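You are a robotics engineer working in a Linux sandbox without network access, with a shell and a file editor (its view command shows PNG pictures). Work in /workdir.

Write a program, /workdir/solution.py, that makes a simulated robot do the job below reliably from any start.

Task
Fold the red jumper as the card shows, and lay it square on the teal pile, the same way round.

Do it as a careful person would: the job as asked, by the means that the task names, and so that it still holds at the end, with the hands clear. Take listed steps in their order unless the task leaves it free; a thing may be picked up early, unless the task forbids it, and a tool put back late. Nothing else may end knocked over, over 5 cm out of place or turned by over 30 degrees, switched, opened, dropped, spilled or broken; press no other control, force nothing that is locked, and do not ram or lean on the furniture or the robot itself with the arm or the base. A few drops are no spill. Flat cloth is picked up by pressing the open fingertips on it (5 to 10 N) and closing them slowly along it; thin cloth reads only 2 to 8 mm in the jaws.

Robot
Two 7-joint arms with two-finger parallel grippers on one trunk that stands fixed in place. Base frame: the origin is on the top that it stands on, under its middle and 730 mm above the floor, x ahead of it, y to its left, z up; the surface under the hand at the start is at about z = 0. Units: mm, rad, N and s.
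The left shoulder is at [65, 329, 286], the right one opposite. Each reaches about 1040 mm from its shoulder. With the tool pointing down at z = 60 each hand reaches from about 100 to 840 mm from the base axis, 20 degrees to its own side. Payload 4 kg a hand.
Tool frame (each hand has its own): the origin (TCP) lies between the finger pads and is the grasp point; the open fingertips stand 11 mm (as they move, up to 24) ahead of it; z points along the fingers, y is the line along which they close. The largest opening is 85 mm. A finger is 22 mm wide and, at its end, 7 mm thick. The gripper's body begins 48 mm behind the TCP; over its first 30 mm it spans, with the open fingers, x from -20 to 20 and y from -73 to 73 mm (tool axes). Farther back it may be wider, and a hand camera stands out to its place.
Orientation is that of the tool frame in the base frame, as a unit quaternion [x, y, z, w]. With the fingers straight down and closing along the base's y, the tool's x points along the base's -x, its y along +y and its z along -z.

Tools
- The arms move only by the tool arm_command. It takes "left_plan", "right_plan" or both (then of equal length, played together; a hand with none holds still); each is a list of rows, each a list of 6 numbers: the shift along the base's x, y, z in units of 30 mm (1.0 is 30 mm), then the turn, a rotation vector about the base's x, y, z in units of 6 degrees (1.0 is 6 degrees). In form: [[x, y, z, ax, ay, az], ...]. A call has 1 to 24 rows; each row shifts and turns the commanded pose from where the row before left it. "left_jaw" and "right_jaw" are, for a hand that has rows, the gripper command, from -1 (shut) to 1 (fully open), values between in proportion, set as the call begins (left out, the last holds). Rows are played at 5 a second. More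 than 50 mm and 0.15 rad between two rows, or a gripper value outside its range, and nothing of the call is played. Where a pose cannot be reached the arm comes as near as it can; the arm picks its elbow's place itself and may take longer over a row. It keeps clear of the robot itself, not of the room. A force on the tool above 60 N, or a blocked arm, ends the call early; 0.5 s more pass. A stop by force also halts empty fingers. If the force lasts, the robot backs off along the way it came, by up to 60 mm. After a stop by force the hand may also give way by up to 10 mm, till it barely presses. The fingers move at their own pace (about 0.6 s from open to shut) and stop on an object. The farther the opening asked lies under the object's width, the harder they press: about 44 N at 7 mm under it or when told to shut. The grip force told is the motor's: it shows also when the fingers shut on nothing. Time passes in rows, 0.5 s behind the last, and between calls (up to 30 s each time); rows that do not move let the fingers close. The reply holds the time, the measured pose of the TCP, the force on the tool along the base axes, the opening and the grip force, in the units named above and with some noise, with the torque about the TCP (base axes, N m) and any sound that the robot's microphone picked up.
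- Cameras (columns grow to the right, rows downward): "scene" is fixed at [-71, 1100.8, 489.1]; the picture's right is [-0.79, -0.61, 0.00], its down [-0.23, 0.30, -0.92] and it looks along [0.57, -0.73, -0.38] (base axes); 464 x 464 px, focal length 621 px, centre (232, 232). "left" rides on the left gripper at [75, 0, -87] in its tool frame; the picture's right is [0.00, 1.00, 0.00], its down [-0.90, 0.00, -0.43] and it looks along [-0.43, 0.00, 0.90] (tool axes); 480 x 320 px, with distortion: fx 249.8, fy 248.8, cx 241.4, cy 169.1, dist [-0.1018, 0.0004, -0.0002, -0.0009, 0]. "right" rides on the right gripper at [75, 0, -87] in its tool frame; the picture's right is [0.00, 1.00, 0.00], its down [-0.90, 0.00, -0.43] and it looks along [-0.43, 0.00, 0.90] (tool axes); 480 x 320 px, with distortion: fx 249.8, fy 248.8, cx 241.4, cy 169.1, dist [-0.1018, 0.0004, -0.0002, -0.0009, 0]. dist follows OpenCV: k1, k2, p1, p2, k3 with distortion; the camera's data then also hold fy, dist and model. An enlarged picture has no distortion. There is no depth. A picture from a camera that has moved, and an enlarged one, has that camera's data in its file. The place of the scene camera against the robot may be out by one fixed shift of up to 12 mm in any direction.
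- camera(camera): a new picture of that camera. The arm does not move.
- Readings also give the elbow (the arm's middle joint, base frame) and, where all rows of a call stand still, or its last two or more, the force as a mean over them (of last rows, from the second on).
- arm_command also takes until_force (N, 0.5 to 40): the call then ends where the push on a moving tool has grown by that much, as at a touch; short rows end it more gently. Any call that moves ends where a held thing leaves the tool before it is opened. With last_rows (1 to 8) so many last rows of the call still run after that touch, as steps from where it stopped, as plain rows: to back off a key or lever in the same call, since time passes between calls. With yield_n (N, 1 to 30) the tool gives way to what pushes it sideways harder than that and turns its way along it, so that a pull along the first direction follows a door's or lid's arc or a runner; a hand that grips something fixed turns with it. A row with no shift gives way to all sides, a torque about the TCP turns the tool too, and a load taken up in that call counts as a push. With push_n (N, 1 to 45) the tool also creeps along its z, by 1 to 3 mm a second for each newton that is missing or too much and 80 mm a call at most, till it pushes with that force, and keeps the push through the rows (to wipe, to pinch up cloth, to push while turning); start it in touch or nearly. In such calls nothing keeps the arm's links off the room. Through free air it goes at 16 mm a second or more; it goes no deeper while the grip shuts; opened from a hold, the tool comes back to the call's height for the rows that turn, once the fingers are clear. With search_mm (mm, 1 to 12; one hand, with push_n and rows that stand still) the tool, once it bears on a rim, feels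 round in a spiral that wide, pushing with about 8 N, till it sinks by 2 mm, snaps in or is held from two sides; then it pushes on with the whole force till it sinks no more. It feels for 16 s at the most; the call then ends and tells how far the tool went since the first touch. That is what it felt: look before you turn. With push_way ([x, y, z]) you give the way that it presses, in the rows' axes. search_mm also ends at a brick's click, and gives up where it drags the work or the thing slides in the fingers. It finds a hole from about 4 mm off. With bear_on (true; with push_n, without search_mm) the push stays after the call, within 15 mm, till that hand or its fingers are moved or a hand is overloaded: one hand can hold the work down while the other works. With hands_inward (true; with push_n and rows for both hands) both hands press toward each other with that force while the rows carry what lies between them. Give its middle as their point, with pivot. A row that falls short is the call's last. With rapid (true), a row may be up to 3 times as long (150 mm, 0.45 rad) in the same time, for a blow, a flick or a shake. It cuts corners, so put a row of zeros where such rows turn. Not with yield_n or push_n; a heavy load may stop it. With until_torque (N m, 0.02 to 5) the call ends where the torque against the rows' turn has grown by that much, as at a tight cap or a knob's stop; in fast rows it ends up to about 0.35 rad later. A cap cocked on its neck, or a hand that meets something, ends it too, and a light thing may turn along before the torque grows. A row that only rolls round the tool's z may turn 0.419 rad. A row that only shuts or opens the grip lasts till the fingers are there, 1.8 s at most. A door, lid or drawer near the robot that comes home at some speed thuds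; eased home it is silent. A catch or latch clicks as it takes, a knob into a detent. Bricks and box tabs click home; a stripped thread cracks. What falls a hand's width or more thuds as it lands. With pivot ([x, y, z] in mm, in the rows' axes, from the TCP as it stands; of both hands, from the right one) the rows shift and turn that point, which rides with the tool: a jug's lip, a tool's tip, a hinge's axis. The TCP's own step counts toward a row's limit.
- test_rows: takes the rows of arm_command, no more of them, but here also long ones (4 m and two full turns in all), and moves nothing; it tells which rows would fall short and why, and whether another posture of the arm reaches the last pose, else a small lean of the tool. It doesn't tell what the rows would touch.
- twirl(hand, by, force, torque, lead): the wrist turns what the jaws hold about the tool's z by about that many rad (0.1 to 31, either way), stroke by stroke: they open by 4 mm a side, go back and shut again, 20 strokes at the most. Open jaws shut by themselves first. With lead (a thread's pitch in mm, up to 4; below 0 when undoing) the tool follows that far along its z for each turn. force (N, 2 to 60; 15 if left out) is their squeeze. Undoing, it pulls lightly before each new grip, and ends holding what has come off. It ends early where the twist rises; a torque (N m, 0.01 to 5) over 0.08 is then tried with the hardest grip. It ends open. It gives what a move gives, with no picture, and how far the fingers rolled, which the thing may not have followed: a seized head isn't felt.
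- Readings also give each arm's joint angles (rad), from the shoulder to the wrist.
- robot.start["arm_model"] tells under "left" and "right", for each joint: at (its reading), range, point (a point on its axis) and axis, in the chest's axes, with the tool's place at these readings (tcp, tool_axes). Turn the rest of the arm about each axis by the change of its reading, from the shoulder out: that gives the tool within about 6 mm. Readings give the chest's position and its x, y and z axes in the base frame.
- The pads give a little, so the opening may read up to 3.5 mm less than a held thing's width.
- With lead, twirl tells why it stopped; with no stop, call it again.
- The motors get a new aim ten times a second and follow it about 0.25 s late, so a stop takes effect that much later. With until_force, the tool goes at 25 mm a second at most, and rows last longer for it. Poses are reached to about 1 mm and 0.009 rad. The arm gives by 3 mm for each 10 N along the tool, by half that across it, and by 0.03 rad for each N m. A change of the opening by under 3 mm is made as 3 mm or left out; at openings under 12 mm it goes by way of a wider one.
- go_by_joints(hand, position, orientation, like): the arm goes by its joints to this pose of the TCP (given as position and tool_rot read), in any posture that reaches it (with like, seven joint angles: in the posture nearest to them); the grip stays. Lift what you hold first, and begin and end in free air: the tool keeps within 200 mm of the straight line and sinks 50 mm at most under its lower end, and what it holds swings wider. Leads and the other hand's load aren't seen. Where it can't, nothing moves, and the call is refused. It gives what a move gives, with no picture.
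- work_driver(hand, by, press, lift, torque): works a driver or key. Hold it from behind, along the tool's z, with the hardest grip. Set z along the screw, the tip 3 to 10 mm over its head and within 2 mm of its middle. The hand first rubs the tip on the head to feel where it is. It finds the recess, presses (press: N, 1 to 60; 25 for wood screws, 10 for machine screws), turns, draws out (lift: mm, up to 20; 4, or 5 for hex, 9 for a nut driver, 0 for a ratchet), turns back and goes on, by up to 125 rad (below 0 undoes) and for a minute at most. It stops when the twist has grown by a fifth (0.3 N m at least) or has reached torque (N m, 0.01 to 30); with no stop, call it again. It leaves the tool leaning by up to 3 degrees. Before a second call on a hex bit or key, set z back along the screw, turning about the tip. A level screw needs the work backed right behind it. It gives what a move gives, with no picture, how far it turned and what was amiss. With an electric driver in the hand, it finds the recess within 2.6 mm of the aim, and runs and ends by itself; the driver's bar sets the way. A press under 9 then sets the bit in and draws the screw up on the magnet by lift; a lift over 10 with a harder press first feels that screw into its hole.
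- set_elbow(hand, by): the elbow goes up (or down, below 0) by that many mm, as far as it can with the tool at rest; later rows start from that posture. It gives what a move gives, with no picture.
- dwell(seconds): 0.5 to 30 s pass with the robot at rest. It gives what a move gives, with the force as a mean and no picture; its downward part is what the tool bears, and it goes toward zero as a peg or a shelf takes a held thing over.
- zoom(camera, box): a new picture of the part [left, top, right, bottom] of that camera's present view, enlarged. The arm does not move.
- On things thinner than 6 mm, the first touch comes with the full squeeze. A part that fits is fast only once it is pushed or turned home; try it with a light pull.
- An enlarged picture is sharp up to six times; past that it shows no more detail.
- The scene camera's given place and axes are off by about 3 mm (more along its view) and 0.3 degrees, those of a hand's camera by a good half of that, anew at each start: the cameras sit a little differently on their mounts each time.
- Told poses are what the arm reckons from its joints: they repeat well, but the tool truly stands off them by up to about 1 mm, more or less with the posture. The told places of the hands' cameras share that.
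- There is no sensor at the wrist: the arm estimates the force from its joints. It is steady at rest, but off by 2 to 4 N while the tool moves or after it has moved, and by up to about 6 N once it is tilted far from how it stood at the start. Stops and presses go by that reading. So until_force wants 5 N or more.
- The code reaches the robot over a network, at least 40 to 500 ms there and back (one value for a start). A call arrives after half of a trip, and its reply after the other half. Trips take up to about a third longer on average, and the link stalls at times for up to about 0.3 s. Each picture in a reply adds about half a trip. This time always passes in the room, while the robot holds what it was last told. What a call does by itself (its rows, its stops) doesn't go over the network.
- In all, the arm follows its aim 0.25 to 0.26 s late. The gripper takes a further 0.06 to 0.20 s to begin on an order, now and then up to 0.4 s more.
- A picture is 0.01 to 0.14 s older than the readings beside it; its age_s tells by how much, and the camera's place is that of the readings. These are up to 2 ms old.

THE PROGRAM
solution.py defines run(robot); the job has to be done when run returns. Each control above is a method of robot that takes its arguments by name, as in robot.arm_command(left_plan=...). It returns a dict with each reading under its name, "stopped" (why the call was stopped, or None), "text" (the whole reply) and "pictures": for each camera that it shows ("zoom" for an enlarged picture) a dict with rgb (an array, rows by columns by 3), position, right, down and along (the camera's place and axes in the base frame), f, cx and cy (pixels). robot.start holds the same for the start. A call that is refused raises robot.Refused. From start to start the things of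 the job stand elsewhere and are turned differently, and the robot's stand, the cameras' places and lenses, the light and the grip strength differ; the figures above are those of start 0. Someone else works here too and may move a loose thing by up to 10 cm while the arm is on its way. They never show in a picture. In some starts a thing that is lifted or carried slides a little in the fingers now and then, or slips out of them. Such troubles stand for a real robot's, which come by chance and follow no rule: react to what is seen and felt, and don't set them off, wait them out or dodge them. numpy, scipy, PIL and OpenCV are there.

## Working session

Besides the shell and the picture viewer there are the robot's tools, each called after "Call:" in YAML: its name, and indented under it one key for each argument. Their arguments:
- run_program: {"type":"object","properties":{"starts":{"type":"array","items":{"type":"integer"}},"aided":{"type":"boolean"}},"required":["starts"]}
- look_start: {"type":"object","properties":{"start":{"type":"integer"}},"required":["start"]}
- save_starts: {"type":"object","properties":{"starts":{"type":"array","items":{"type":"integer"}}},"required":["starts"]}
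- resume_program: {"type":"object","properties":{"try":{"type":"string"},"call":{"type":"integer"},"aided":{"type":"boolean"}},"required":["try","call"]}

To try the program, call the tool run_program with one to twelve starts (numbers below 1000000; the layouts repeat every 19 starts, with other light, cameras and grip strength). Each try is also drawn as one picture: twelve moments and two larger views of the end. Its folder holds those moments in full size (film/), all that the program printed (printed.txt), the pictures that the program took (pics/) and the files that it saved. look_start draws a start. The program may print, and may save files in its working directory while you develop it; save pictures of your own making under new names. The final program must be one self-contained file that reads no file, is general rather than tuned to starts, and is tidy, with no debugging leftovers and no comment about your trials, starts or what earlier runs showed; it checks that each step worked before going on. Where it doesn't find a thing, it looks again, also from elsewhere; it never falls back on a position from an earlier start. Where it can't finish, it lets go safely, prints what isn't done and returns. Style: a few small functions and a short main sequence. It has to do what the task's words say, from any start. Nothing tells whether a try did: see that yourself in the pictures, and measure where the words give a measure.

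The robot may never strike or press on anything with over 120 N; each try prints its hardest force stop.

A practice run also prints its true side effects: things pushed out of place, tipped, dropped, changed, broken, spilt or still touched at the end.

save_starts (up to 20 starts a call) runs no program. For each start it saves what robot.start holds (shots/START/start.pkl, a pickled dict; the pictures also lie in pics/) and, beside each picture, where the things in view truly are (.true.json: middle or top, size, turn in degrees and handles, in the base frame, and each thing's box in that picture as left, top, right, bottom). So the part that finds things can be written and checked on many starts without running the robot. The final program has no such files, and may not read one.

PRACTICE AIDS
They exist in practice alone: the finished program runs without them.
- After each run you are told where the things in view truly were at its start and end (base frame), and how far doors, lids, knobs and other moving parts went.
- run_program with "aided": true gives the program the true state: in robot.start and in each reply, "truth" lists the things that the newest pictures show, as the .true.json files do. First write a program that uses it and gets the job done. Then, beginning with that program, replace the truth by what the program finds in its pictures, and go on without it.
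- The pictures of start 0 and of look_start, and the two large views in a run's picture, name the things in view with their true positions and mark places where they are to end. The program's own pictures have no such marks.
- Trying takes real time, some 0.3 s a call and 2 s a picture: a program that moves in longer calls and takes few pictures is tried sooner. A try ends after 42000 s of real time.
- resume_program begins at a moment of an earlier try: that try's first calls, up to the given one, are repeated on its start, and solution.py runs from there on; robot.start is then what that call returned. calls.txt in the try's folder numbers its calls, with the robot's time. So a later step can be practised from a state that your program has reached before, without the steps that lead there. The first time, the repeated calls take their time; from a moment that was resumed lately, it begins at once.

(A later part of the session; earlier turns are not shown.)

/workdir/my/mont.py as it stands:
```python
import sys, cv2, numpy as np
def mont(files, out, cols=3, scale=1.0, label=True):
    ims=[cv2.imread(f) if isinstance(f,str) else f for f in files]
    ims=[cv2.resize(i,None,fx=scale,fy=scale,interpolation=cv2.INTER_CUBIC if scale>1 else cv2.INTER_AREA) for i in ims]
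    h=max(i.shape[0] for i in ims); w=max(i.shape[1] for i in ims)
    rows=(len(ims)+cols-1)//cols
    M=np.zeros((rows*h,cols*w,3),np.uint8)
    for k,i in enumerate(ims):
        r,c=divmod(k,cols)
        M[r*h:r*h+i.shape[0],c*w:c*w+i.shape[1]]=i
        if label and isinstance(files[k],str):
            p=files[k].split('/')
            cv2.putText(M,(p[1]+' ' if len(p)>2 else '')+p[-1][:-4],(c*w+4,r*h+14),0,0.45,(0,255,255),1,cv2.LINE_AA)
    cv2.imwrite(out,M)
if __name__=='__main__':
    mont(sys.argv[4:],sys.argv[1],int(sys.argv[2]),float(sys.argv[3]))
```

```bash
cd /workdir; cat lib.py; ls my; cat my/stage.py my/last.py my/final.py
```

```text
import os, time, pickle, numpy as np, cv2
from scipy.spatial.transform import Rotation as Rot
HANDS=('left','right')
SIDE={'left':1,'right':-1}
START=int(os.getcwd().split('start')[-1].split('_')[0]) if 'start' in os.getcwd() else -1
def P(x,y,z,heading=0.,lx=0.,ly=0.):
    return np.array([x,y,z,heading,lx,ly],float)
def unit(a): return np.array([np.cos(np.radians(a)),np.sin(np.radians(a))])
def ang(v): return np.degrees(np.arctan2(v[1],v[0]))
def wrap(a,period=360): return (a+period/2)%period-period/2
def rot_of(p):
    return Rot.from_rotvec([p[5],-p[4],0],degrees=True)*Rot.from_euler('z',p[3],degrees=True)*Rot.from_quat([1,0,0,0])
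def azimuth(h,p): return ang([p[0]-60,p[1]-330*SIDE[h]])
def tip(w):
    """how far the fingertips stand ahead of the TCP at opening w"""
    return np.interp(w,[0,20,40,60,75,85],[24,23.6,21.9,18.4,14.5,11])
class Bot:
    def __init__(s, robot):
        s.r = robot; s.s = robot.start; s.t0 = time.time(); s.n=0
        if 'left_position' not in s.s: s.s = robot.dwell(seconds=0.5)
    def pos(s, h): return np.array(s.s[h + '_position'], float)
    def width(s,h): return s.s[h+'_width']
    def pose(s,h):
        R=Rot.from_quat(s.s[h + '_tool_rot']); z=R.apply([0,0,1]); p=s.pos(h)
        n=np.hypot(z[0],z[1]); lean=z[:2]/max(n,1e-9)*np.degrees(np.arctan2(n,-z[2]))
        x=(Rot.from_rotvec([lean[1],-lean[0],0],degrees=True).inv()*R).apply([1,0,0])
        guess=azimuth(h,p)-SIDE[h]*np.degrees(s.s[h+'_joint angles'][6])
        return np.array([*p,guess+wrap(ang(x)-guess),*lean])
    def move(s, left=None, right=None, step=45, turn=8, jaw=None, **kw):
        ways = {h: np.vstack([s.pose(h),np.array(w,float).reshape(-1,6)]) for h, w in (('left', left), ('right', right)) if w is not None}
        n=np.max([np.maximum(np.linalg.norm(np.diff(w[:,:3],axis=0),axis=1)/step,np.linalg.norm(np.diff(w[:,3:],axis=0),axis=1)/turn) for w in ways.values()],axis=0)
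        n=np.maximum(1,np.ceil(n-1e-6)).astype(int)
        rows={}
        for h,w in ways.items():
            pts=np.vstack([w[:1]]+[np.linspace(a,b,k+1)[1:] for a,b,k in zip(w,w[1:],n)])
            Rs=[rot_of(p) for p in pts]
            rows[h]=[[*map(float,(b[:3]-a[:3])/30),*map(float,(B*A.inv()).as_rotvec(degrees=True)/6)] for a,b,A,B in zip(pts,pts[1:],Rs,Rs[1:])]
        N = int(sum(n)); parts = -(-N // 24); size = -(-N // parts)
        for i in range(0, N, size):
            a = {h + '_plan': rows[h][i:i + size] for h in rows}
            if jaw is not None:
                for h in rows:
                    j = jaw.get(h) if isinstance(jaw, dict) else jaw
                    if j is not None: a[h + '_jaw'] = float(j) / 42.5 - 1
            s.s = s.r.arm_command(**a, **kw)
            if s.s['stopped']:
                print('   stopped:', s.s['stopped']); break
        return s.s
    def hold(s, hands, n=1, jaw=None, **kw):
        a = {}
        for h in hands:
            a[h + '_plan'] = [[0.] * 6] * n
            if jaw is not None: a[h + '_jaw'] = float(jaw) / 42.5 - 1
        s.s = s.r.arm_command(**a, **kw)
        if s.s['stopped']: print('   stopped:', s.s['stopped'])
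        return s.s
    def joints(s, h, p):
        az=np.radians(azimuth(h,p)); k=SIDE[h]
        like=[-k*az,0.2,0,1.7,0,1.3,k*(az-np.radians(p[3]))]
        s.s = s.r.go_by_joints(hand=h, position=[float(x) for x in p[:3]], orientation=[float(x) for x in rot_of(p).as_quat()], like=[float(x) for x in like])
    def log(s, tag=''):
        r = s.s
        print(f"[{tag}] t={r['time_s']} real={time.time()-s.t0:.0f}", *[f"{h[0]}:{s.pose(h).round(0).astype(int).tolist()} F{r[h+'_wrist_force']} w{r[h+'_width']}" for h in HANDS], flush=True)
    def logq(s):
        for h in HANDS: print('    ', h, s.s[h + '_joint angles'], s.s[h + '_elbow'])
    def truth(s,quiet=False):
        for t in s.s.get('truth', []):
            if t['name'] == 'red jumper':
                if not quiet: print('    truth', *[f"{k}={np.array(t[k]).astype(int).tolist()}" for k in ('centre', 'own_corners', 'neck', 'top_z') if k in t],t.get('lies_open'))
                return t
    def pic(s, cam):
        r = s.r.camera(camera=cam)
        if 'truth' in r: s.s['truth'] = r['truth']
        return r['pictures'][cam]
    def zoom(s, cam, box):
        return s.r.zoom(camera=cam, box=[int(x) for x in box])['pictures']['zoom']

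from vis import project, rays, ground
import builtins
_log=open('log.txt','a') if START>=0 else None
def print(*a,**k):
    builtins.print(*a,file=_log,flush=True)
RES=2.0; X0,X1,Y0,Y1=40,780,-640,860
GX,GY=np.meshgrid(np.arange(X0,X1,RES),np.arange(Y0,Y1,RES),indexing='ij')
def redness(p):
    rgb=cv2.GaussianBlur(p['rgb'].astype(np.float32),(0,0),0.7)
    rgb=rgb/np.median(rgb[:190].reshape(-1,3),axis=0)*150
    return (rgb[...,0]-rgb[...,1])/(rgb.sum(-1)+25)
def warp(p,im,z=4,fill=0):
    uv=project(p,np.dstack([GX,GY,GX*0+z])).astype(np.float32)
    return cv2.remap(im,uv[...,0],uv[...,1],cv2.INTER_LINEAR,borderValue=fill)
def red_map(pics,z=4):
    m=np.any([warp(p,redness(p),z)>0.17 for p in pics],axis=0).astype(np.uint8)
    m=cv2.morphologyEx(m,cv2.MORPH_CLOSE,np.ones((5,5),np.uint8))
    n,lab,st,_=cv2.connectedComponentsWithStats(m)
    return lab==1+np.argmax(st[1:,4])
def red_points(pics,z=4):
    m=red_map(pics,z); return np.c_[GX[m],GY[m]]

class Frame:
    def __init__(s,o,a): s.o=np.array(o,float); s.a=a; s.R=np.array([unit(a),unit(a+90)])
    def w(s,u,v): return s.o+np.array([u,v])@s.R
    def loc(s,p): return (np.asarray(p)[...,:2]-s.o)@s.R.T
def hull_points(pics,z=4):
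    m=np.min([warp(p,redness(p),z,1.0) for p in pics],axis=0)>0.17
    seen=np.any([warp(p,redness(p),z,0)>0.17 for p in pics],axis=0)
    m=cv2.morphologyEx((m&seen).astype(np.uint8),cv2.MORPH_CLOSE,np.ones((3,3),np.uint8))
    n,lab,st,_=cv2.connectedComponentsWithStats(m); m=lab==1+np.argmax(st[1:,4])
    return np.c_[GX[m],GY[m]]
def edge(q,axis,sign,lo,hi):
    """median outer limit of points along axis, over the band lo..hi of the other axis"""
    o=q[:,1-axis]; r=[(sign*q[(o>=a)&(o<a+4),axis]).max() for a in np.arange(min(lo,hi),max(lo,hi),4) if ((o>=a)&(o<a+4)).any()]
    return sign*(np.median(r)+0.7) if r else np.nan
def tips(xy,z,heading,lean=(0,0),W=0):
    """TCP pose that puts the middle between the fingertips at xy, z"""
    p=P(xy[0],xy[1],z,heading,*lean); p[:3]-=tip(W)*rot_of(p).apply([0,0,1]); return p
def pinch_pose(xy,inward,heading,W,tilt=0,side=(0,0),z=0.):
    lean=tilt*unit(inward)+np.array(side)
    return tips(xy,z+(W/2+7)*np.sin(np.radians(abs(tilt)))+11*np.sin(np.radians(np.hypot(*side))),heading,lean,W)
dry.py
final.py
last.py
m.png
m1.png
m2.png
mont.py
scenes0.png
scenes1.png
stage.py
tops.py
"""stage.py cols prefix tag[:n]... : top views of all runs with the prefix"""
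import sys,glob,re; sys.path.insert(0,'/workdir'); sys.path.insert(0,'/workdir/my')
from tops import *
def runs(prefix): return sorted(glob.glob(f'/workdir/runs/{prefix}*'),key=lambda r:(r.split('/')[-1][:3],int(r.split('start')[-1])))
def tags(run): return [m for m in re.findall(r'^\[(\w+)\]',open(run+'/log.txt').read(),re.M) if m.startswith(('look','side','hemmed'))]
def pairs(run):
    fs=sorted(glob.glob(run+'/pics/*.png')); out=[]
    for f,g in zip(fs[3:],fs[4:]):
        if f.endswith('left.png') and g.endswith('right.png'):
            l,r=load(f),load(g)
            if l['position'][2]>330 and r['position'][2]>330: out.append((l,r))
    return out
if __name__=='__main__':
    ims=[]; box=eval(os.environ.get('BOX','(140,600,-250,250)')); res=float(os.environ.get('RES',1.5)); only=os.environ.get('ONLY','').split()
    for run in runs(sys.argv[2]):
        if only and run.split('start')[-1] not in only: continue
        ps=pairs(run); tg=tags(run); v=[l for l in open(run+'/log.txt') if l.startswith('variant')]
        for want in sys.argv[3:]:
            name,_,n=want.partition(':'); idx=[i for i,t in enumerate(tg) if t==name]
            if len(idx)<=int(n or 0) or idx[int(n or 0)]>=len(ps): continue
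            im=both(*ps[idx[int(n or 0)]],*box,res=res); im=(255*(im/255.)**0.7).astype(np.uint8)
            cv2.putText(im,run.split('start')[-1]+' '+(v[0][8:-1] if v else ''),(30,14),0,0.45,(255,0,0),1); ims.append(im)
    mont(ims,'/workdir/my/m.png',int(sys.argv[1]))
"""last.py cols scale prefix starts spec... ; spec = cam:index (from the end)"""
import sys,glob; sys.path.insert(0,'/workdir'); sys.path.insert(0,'/workdir/my')
import cv2,numpy as np
from mont import mont
ims=[]; H=int(sys.argv[2])
for s in sys.argv[4].split():
    run=glob.glob(f'/workdir/runs/{sys.argv[3]}*_start{s}')[0]
    for spec in sys.argv[5:]:
        cam,i=spec.split(':'); fs=sorted(glob.glob(f'{run}/pics/*_{cam}.png')); im=cv2.imread(fs[int(i)])
        im=cv2.resize(im,(int(H*1.4),H),interpolation=cv2.INTER_AREA); im=(255*(im/255.)**0.7).astype(np.uint8); cv2.putText(im,s,(4,14),0,0.5,(255,0,0),1); ims.append(im)
mont(ims,'/workdir/my/m.png',int(sys.argv[1]))
"""final.py cols prefix [starts] : last left picture, seen from above in the pile's frame"""
import sys,glob,os; sys.path.insert(0,'/workdir'); sys.path.insert(0,'/workdir/my')
from vis import *; from mont import mont
def view(f,c,a,z=80,res=float(os.environ.get('RES',0.7)),R=135):
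    p=load(f); g=np.arange(R,-R,-res); U,V=np.meshgrid(g,g,indexing='ij'); ca,sa=np.cos(np.radians(a)),np.sin(np.radians(a))
    uv=project(p,np.dstack([c[0]+U*ca-V*sa,c[1]+U*sa+V*ca,U*0+z])).astype(np.float32)
    im=cv2.remap(p['rgb'],uv[...,0],uv[...,1],cv2.INTER_CUBIC)[...,::-1].copy(); im=(255*(im/255.)**0.75).astype(np.uint8)
    k=int((R-92)/res); n=len(g); cv2.rectangle(im,(k,k),(n-k,n-k),(0,255,255),1); return im
if __name__=='__main__':
    ims=[]
    for run in sorted(glob.glob(f'/workdir/runs/{sys.argv[2]}*'),key=lambda r:int(r.split('start')[-1])):
        s=run.split('start')[-1]
        if len(sys.argv)>3 and s not in sys.argv[3].split(): continue
        im=view(sorted(glob.glob(run+'/pics/*_left.png'))[-1],(329,684),-25); v=[l for l in open(run+'/log.txt') if l.startswith('variant')]
        cv2.putText(im,s+' '+(v[0][8:-1] if v else ''),(4,14),0,0.45,(255,0,0),1); ims.append(im)
    mont(ims,'/workdir/my/m.png',int(sys.argv[1]))
```

```bash
cd /workdir; cat my/tops.py my/mont.py vis.py my/dry.py; BOX="(190,740,-480,330)" RES=1.9 python3 my/stage.py 4 017 look2; for f in runs/017_start*/log.txt; do echo $f; grep -A3 TROUBLE $f | cut -c1-220| head -8; done
```

```text
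import sys,glob; sys.path.insert(0,'/workdir'); sys.path.insert(0,'/workdir/my')
from vis import *; from mont import mont
def pairs(run):
    fs=sorted(glob.glob(run+'/pics/*_left.png')); out=[]
    for f in fs[1:]:
        n=int(os.path.basename(f)[:3]); g=f'{run}/pics/{n+1:03d}_right.png'
        if os.path.exists(g):
            l,r=load(f),load(g)
            if l['position'][2]>330: out.append((l,r))
    return out
def both(l,r,x0=100,x1=720,y0=-400,y1=400,res=1.6,z=4):
    a=ortho(l,x0,x1,y0,y1,z,res); b=ortho(r,x0,x1,y0,y1,z,res); c=int((y1-(l['position'][1]+r['position'][1])/2)/res)
    a[:,c:]=b[:,c:]; return a
if __name__=='__main__':
    ims=[]
    for run in sys.argv[2:]:
        for l,r in pairs(run):
            im=both(l,r,res=2.0); cv2.putText(im,run.split('/')[-1],(30,14),0,0.5,(0,255,255),1); ims.append(im)
    mont(ims,'/workdir/my/m.png',int(sys.argv[1]))
import sys, cv2, numpy as np
def mont(files, out, cols=3, scale=1.0, label=True):
    ims=[cv2.imread(f) if isinstance(f,str) else f for f in files]
    ims=[cv2.resize(i,None,fx=scale,fy=scale,interpolation=cv2.INTER_CUBIC if scale>1 else cv2.INTER_AREA) for i in ims]
    h=max(i.shape[0] for i in ims); w=max(i.shape[1] for i in ims)
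    rows=(len(ims)+cols-1)//cols
    M=np.zeros((rows*h,cols*w,3),np.uint8)
    for k,i in enumerate(ims):
        r,c=divmod(k,cols)
        M[r*h:r*h+i.shape[0],c*w:c*w+i.shape[1]]=i
        if label and isinstance(files[k],str):
            p=files[k].split('/')
            cv2.putText(M,(p[1]+' ' if len(p)>2 else '')+p[-1][:-4],(c*w+4,r*h+14),0,0.45,(0,255,255),1,cv2.LINE_AA)
    cv2.imwrite(out,M)
if __name__=='__main__':
    mont(sys.argv[4:],sys.argv[1],int(sys.argv[2]),float(sys.argv[3]))
import json, glob, os, numpy as np, cv2
def load(f):
    j=json.load(open(f[:-4]+'.json')); p={k:(np.array(v) if isinstance(v,list) else v) for k,v in j.items()}
    p['rgb']=cv2.imread(f)[...,::-1].copy(); return p
def project(p, X):
    d=np.asarray(X,float)-p['position']; z=np.maximum(d@p['along'],1e-3)
    x=d@p['right']/z; y=d@p['down']/z
    if 'dist' in p:
        k1,k2,p1,p2,k3=p['dist']; r=np.minimum(x*x+y*y,2.5); g=1+r*(k1+r*(k2+r*k3))
        x,y=x*g+2*p1*x*y+p2*(r+2*x*x), y*g+p1*(r+2*y*y)+2*p2*x*y
    return np.stack([p['cx']+p['f']*x,p['cy']+p.get('fy',p['f'])*y],-1)
def rays(p, uv):
    K=np.array([[p['f'],0,p['cx']],[0,p.get('fy',p['f']),p['cy']],[0,0,1]])
    n=cv2.undistortPoints(np.asarray(uv,float).reshape(-1,1,2),K,np.array(p.get('dist',np.zeros(5)),float)).reshape(-1,2)
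    return n[:,:1]*p['right']+n[:,1:]*p['down']+p['along']
def ground(p,uv,z=0):
    d=rays(p,uv); return p['position']+d*((z-p['position'][2])/d[:,2:])
def ortho(p, x0=50,x1=750,y0=-550,y1=450, z=3, res=1.0, grid=True):
    xs=np.arange(x1,x0,-res); ys=np.arange(y1,y0,-res)
    X=np.stack(np.broadcast_arrays(xs[:,None],ys[None,:],float(z)),-1)
    uv=project(p,X).astype(np.float32)
    im=cv2.remap(p['rgb'],uv[...,0],uv[...,1],cv2.INTER_CUBIC)[...,::-1].copy()
    if grid:
        for x in range(int(np.ceil(x0/100))*100,int(x1),100):
            for y in range(int(np.ceil(y0/100))*100,int(y1),100):
                c=(int((y1-y)/res),int((x1-x)/res)); cv2.drawMarker(im,c,(255,255,0),cv2.MARKER_CROSS,7,1)
            cv2.putText(im,str(x),(2,int((x1-x)/res)+4),0,0.4,(255,255,0),1)
        for y in range(int(np.ceil(y0/100))*100,int(y1),100): cv2.putText(im,str(y),(int((y1-y)/res)-12,im.shape[0]-4),0,0.4,(255,255,0),1)
    return im
"""dry run of solution.py against a fake robot with made-up silhouettes"""
import sys; sys.path.insert(0,'/workdir')
import numpy as np, pickle, lib, lib2
from scipy.spatial.transform import Rotation as Rot
def ik(h,p,R):
    S=lib2.shoulder(h); w=p-310*R.apply([0,0,1]); d=min(np.linalg.norm(w-S),734.9); n=(w-S)/np.linalg.norm(w-S)
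    al=(421**2-314**2+d*d)/(2*d); up=np.array([0,0,1.])-n[2]*n; up/=np.linalg.norm(up); E=S+al*n+np.sqrt(max(421**2-al*al,0))*up
    f=(w-E)/np.linalg.norm(w-E); side=np.cross(up,n); z=R.apply([0,0,1]); j6=np.arccos(f@z); ax=np.cross(f,z); ax/=np.linalg.norm(ax)
    j5=np.arctan2(np.cross(side,ax)@f,side@ax); x0=np.cross(ax,z)*-1; x=R.apply([1,0,0]); j7=np.arctan2(np.cross(x0,x)@z,x0@x)
    return w,E,np.linalg.norm(w-S),j5,j6,j7
class Fake:
    def __init__(s):
        s.start=pickle.load(open('/workdir/shots/17/start.pkl','rb')); s.start['truth']=[dict(name='red jumper',centre=[502.,233,24],own_corners=[[504,330,5],[601,158,3]],neck=[0,0,0])]; s.st=dict(s.start); s.n=0
    def out(s): s.st['stopped']=None; return dict(s.st)
    def fix(s,h,hd=None):
        p=np.array(s.st[h+'_position']); R=Rot.from_quat(s.st[h+'_tool_rot']); w,E,d,j5,j6,j7=ik(h,p,R); s.st[h+'_joint angles']=np.round([0,0,0,0,j5,j6,j7],2).tolist()
        if d>733 or d<250 or abs(j7)>2.8 or j6>2 or j6<0.15 or abs(j5)>2.6: print('KIN',h,p.round(),w.round(),round(d),np.round([j5,j6,j7],2))
        return w
    def go_by_joints(s,hand,position,orientation,like): s.st[hand+'_position']=position; s.st[hand+'_tool_rot']=orientation; s.fix(hand); return s.out()
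    def arm_command(s,**a):
        n=len(a.get('left_plan',a.get('right_plan'))); assert n<=24; s.n+=n
        for i in range(n):
            for h in lib.HANDS:
                if h+'_plan' in a:
                    r=np.array(a[h+'_plan'][i]); assert np.linalg.norm(r[:3])*30<=50 and np.radians(np.linalg.norm(r[3:])*6)<=0.15,r
                    s.st[h+'_position']=s.st[h+'_position']+r[:3]*30; s.st[h+'_tool_rot']=(Rot.from_rotvec(r[3:]*6,degrees=True)*Rot.from_quat(s.st[h+'_tool_rot'])).as_quat()
            w=[s.fix(h) for h in lib.HANDS]
            if np.linalg.norm(w[0]-w[1])<150: print('WRISTS',np.round(w))
            for x in w:
                if x[0]>745-55 or x[1]<-500 or (x[1]>350 and x[0]>534+0.5*x[2]-70) or (x[2]>545 and x[0]>430): print('ROOM',tag,np.round(x))
        return s.out()
    def camera(s,camera): return s.start
import solution as S
def box(x0,x1,w): g=np.mgrid[x0:x1:2,-w:w+1:2].reshape(2,-1).T; return g.astype(float)
sl=lambda k:np.vstack([box(310+t*115-20,310+t*115+20,20)+[0,k*(148+150*t)] for t in np.linspace(0,1,9)])
tr=lambda k:np.vstack([box(370+t*130-20,370+t*130+20,20)+[0,k*(60+150*t)] for t in np.linspace(0,1,9)])
V=int(sys.argv[1]); tag=[0]; L=S.look; cnt={}
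def look(b,t,*a,**k): tag[0]=t; cnt[t]=cnt.get(t,0)+1; return L(b,t,*a,**k)
sl=lambda k,v0:np.vstack([box(346+t*90-20,346+t*90+20,20)+[0,k*(v0+225*t)] for t in np.linspace(0,1,29)])
def halves(*a,**k):
    t=tag[0]; strip=box(250,605,87); half=np.vstack([strip,box(250,605,65)-[0,65],sl(-1,148)])
    if t=='side': return (np.vstack([half,sl(1,22)]) if cnt[t]==1 else np.vstack([strip]+([] if 'lookP' in cnt else [sl(-1,22)])))-[0,60]
    return {'look1':box(200,400,128),'lookP':box(250,605,140),'look2':np.vstack([box(250,605,130),sl(1,148),sl(-1,148)]),'lookT':half if cnt.get('lookT')==1 else strip,'hemmed':box(250,435,87)}[t]-[0,60]
S.look=look; S.halves=halves; S.START=17+19*V
Fake.zoom=lambda s,camera,box:{'pictures':{'zoom':0}}
f=Fake(); S.run(f); print('rows',f.n)
runs/017_start112/log.txt
   TROUBLE stopped in row 3 (right hand): the held thing left the tool; the commanded pose is now the measured one [] miss 199
[trouble] t=202.2 real=3025 l:[304, -3, 67, 90, -1, -8] F[-0.9, -1.4, -0.1] w5.2 r:[308, -135, 71, 90, 1, 20] F[0.9, 0.9, 0.7] w0.0
     left [0.723, 0.51, -0.182, 2.03, -0.016, 0.515, -2.429] [216.9, 199.1, 654.1]
     right [-0.134, 0.431, -0.581, 2.41, -0.361, 0.236, 1.522] [229.9, -359.0, 669.9]
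runs/017_start131/log.txt
runs/017_start150/log.txt
   TROUBLE stopped in row 2 (right hand): the arm was blocked (forearm on something outside); the commanded pose is now the measured one [] miss 89
[trouble] t=161.2 real=2659 l:[370, 185, 219, 45, 0, 0] F[-0.1, 0.5, 0.7] w39.7 r:[583, -97, 24, -73, -20, -6] F[-0.1, 0.0, 0.1] w26.0
     left [0.405, 0.162, -0.037, 1.899, 0.01, 1.086, -1.236] [124.0, 308.0, 701.0]
     right [0.476, 1.199, 0.267, 0.717, -0.262, 1.606, -1.564] [411.1, -154.9, 437.1]
runs/017_start169/log.txt
runs/017_start17/log.txt
runs/017_start188/log.txt
   TROUBLE stopped in row 2 (right hand): the arm was blocked (forearm on something outside); the commanded pose is now the measured one [] miss 46
[trouble] t=111.5 real=2031 l:[370, 203, 219, 45, 0, 0] F[-0.4, -1.3, -0.3] w26.1 r:[468, -457, 46, 22, -2, 6] F[0.5, -1.8, 1.9] w36.0
     left [0.487, 0.14, 0.112, 1.927, -0.012, 1.079, -1.159] [115.0, 307.0, 702.0]
     right [-0.274, 0.644, 0.136, 1.82, -0.229, 0.771, 0.948] [301.8, -404.0, 622.0]
runs/017_start207/log.txt
   TROUBLE stopped in row 2 (right hand): the arm was blocked (forearm on something outside); the commanded pose is now the measured one [] miss 95
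[trouble] t=185.7 real=2910 l:[371, 195, 219, 45, 0, 0] F[0.6, -0.3, -0.2] w40.3 r:[585, -90, 20, -73, -19, -5] F[2.6, 0.5, -2.9] w26.4
     left [0.391, 0.152, -0.021, 1.913, 0.007, 1.082, -1.199] [121.0, 310.8, 702.2]
     right [0.473, 1.206, 0.248, 0.705, -0.257, 1.599, -1.585] [413.1, -155.9, 434.0]
runs/017_start226/log.txt
runs/017_start36/log.txt
   TROUBLE stopped in row 7 (right hand): the force on the tool passed its limit at 71 N (the readings are from after the stop); the commanded pose is now the measured one [] miss 231
[trouble] t=124.0 real=2410 l:[435, -28, 170, 76, 0, 0] F[-1.7, 1.1, 0.9] w39.9 r:[405, -456, 225, -69, 1, -5] F[1.6, 0.3, -0.1] w39.9
     left [0.965, 0.597, 0.349, 1.428, -0.218, 1.155, -1.916] [201.2, 136.9, 631.9]
     right [0.176, 0.185, 0.548, 1.876, -0.026, 1.066, -0.834] [140.0, -321.9, 699.1]
runs/017_start55/log.txt
runs/017_start74/log.txt
   TROUBLE None ['left hand out of reach, approached as far as the arm can: row 6 (row 6: the arm would meet the other arm; short by 11.0 mm and 0.0 rad)'] miss 336
[trouble] t=65.1 real=1298 l:[366, -153, 271, 90, 0, 4] F[0.2, 0.3, -0.6] w35.9 r:[366, -288, 267, -90, 0, -2] F[-1.4, 0.1, 1.1] w36.5
     left [0.911, 0.74, -0.29, 0.838, 0.222, 1.649, -2.702] [236.9, 110.0, 598.1]
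     right [1.089, 0.019, 0.944, 1.904, 0.028, 1.229, -1.731] [73.0, -322.0, 706.0]
runs/017_start93/log.txt
   TROUBLE stopped in row 3 (right hand): the arm was blocked (forearm on something outside); the commanded pose is now the measured one [] miss 82
[trouble] t=182.0 real=2918 l:[371, 218, 221, 45, 0, 0] F[1.8, 1.8, 0.8] w40.0 r:[604, -69, 25, -72, -18, -6] F[1.6, 1.7, -1.8] w25.6
     left [0.351, 0.126, 0.007, 1.937, 0.002, 1.077, -1.126] [112.1, 317.1, 703.1]
     right [0.483, 1.276, 0.271, 0.518, -0.281, 1.693, -1.606] [420.0, -148.1, 406.0]
```

View /workdir/my/m.png

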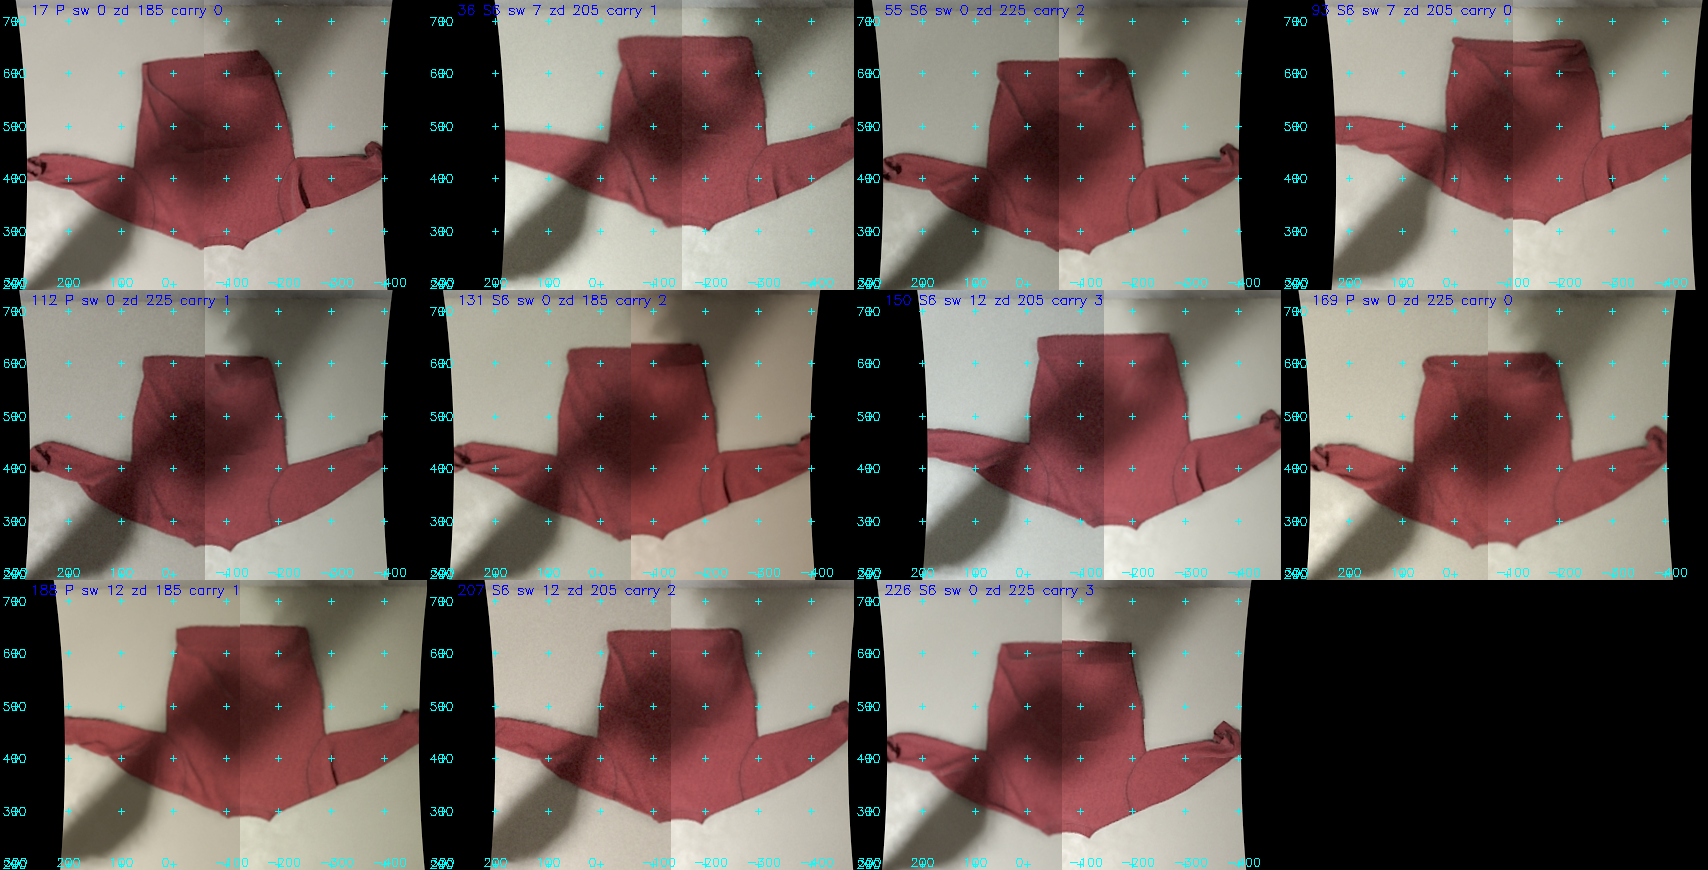

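```bash
cd /workdir; ONLY="55 131 226 150 93 207" BOX="(200,700,-400,130)" RES=1.5 python3 my/stage.py 5 017 side:0 lookT:0 side:1 lookT:1 hemmed; cp my/m.png my/m1.png;  python3 my/last.py 3 380 017 "55 131 226" zoom:-5 zoom:-4 zoom:-1
```

```text
(no output)
```

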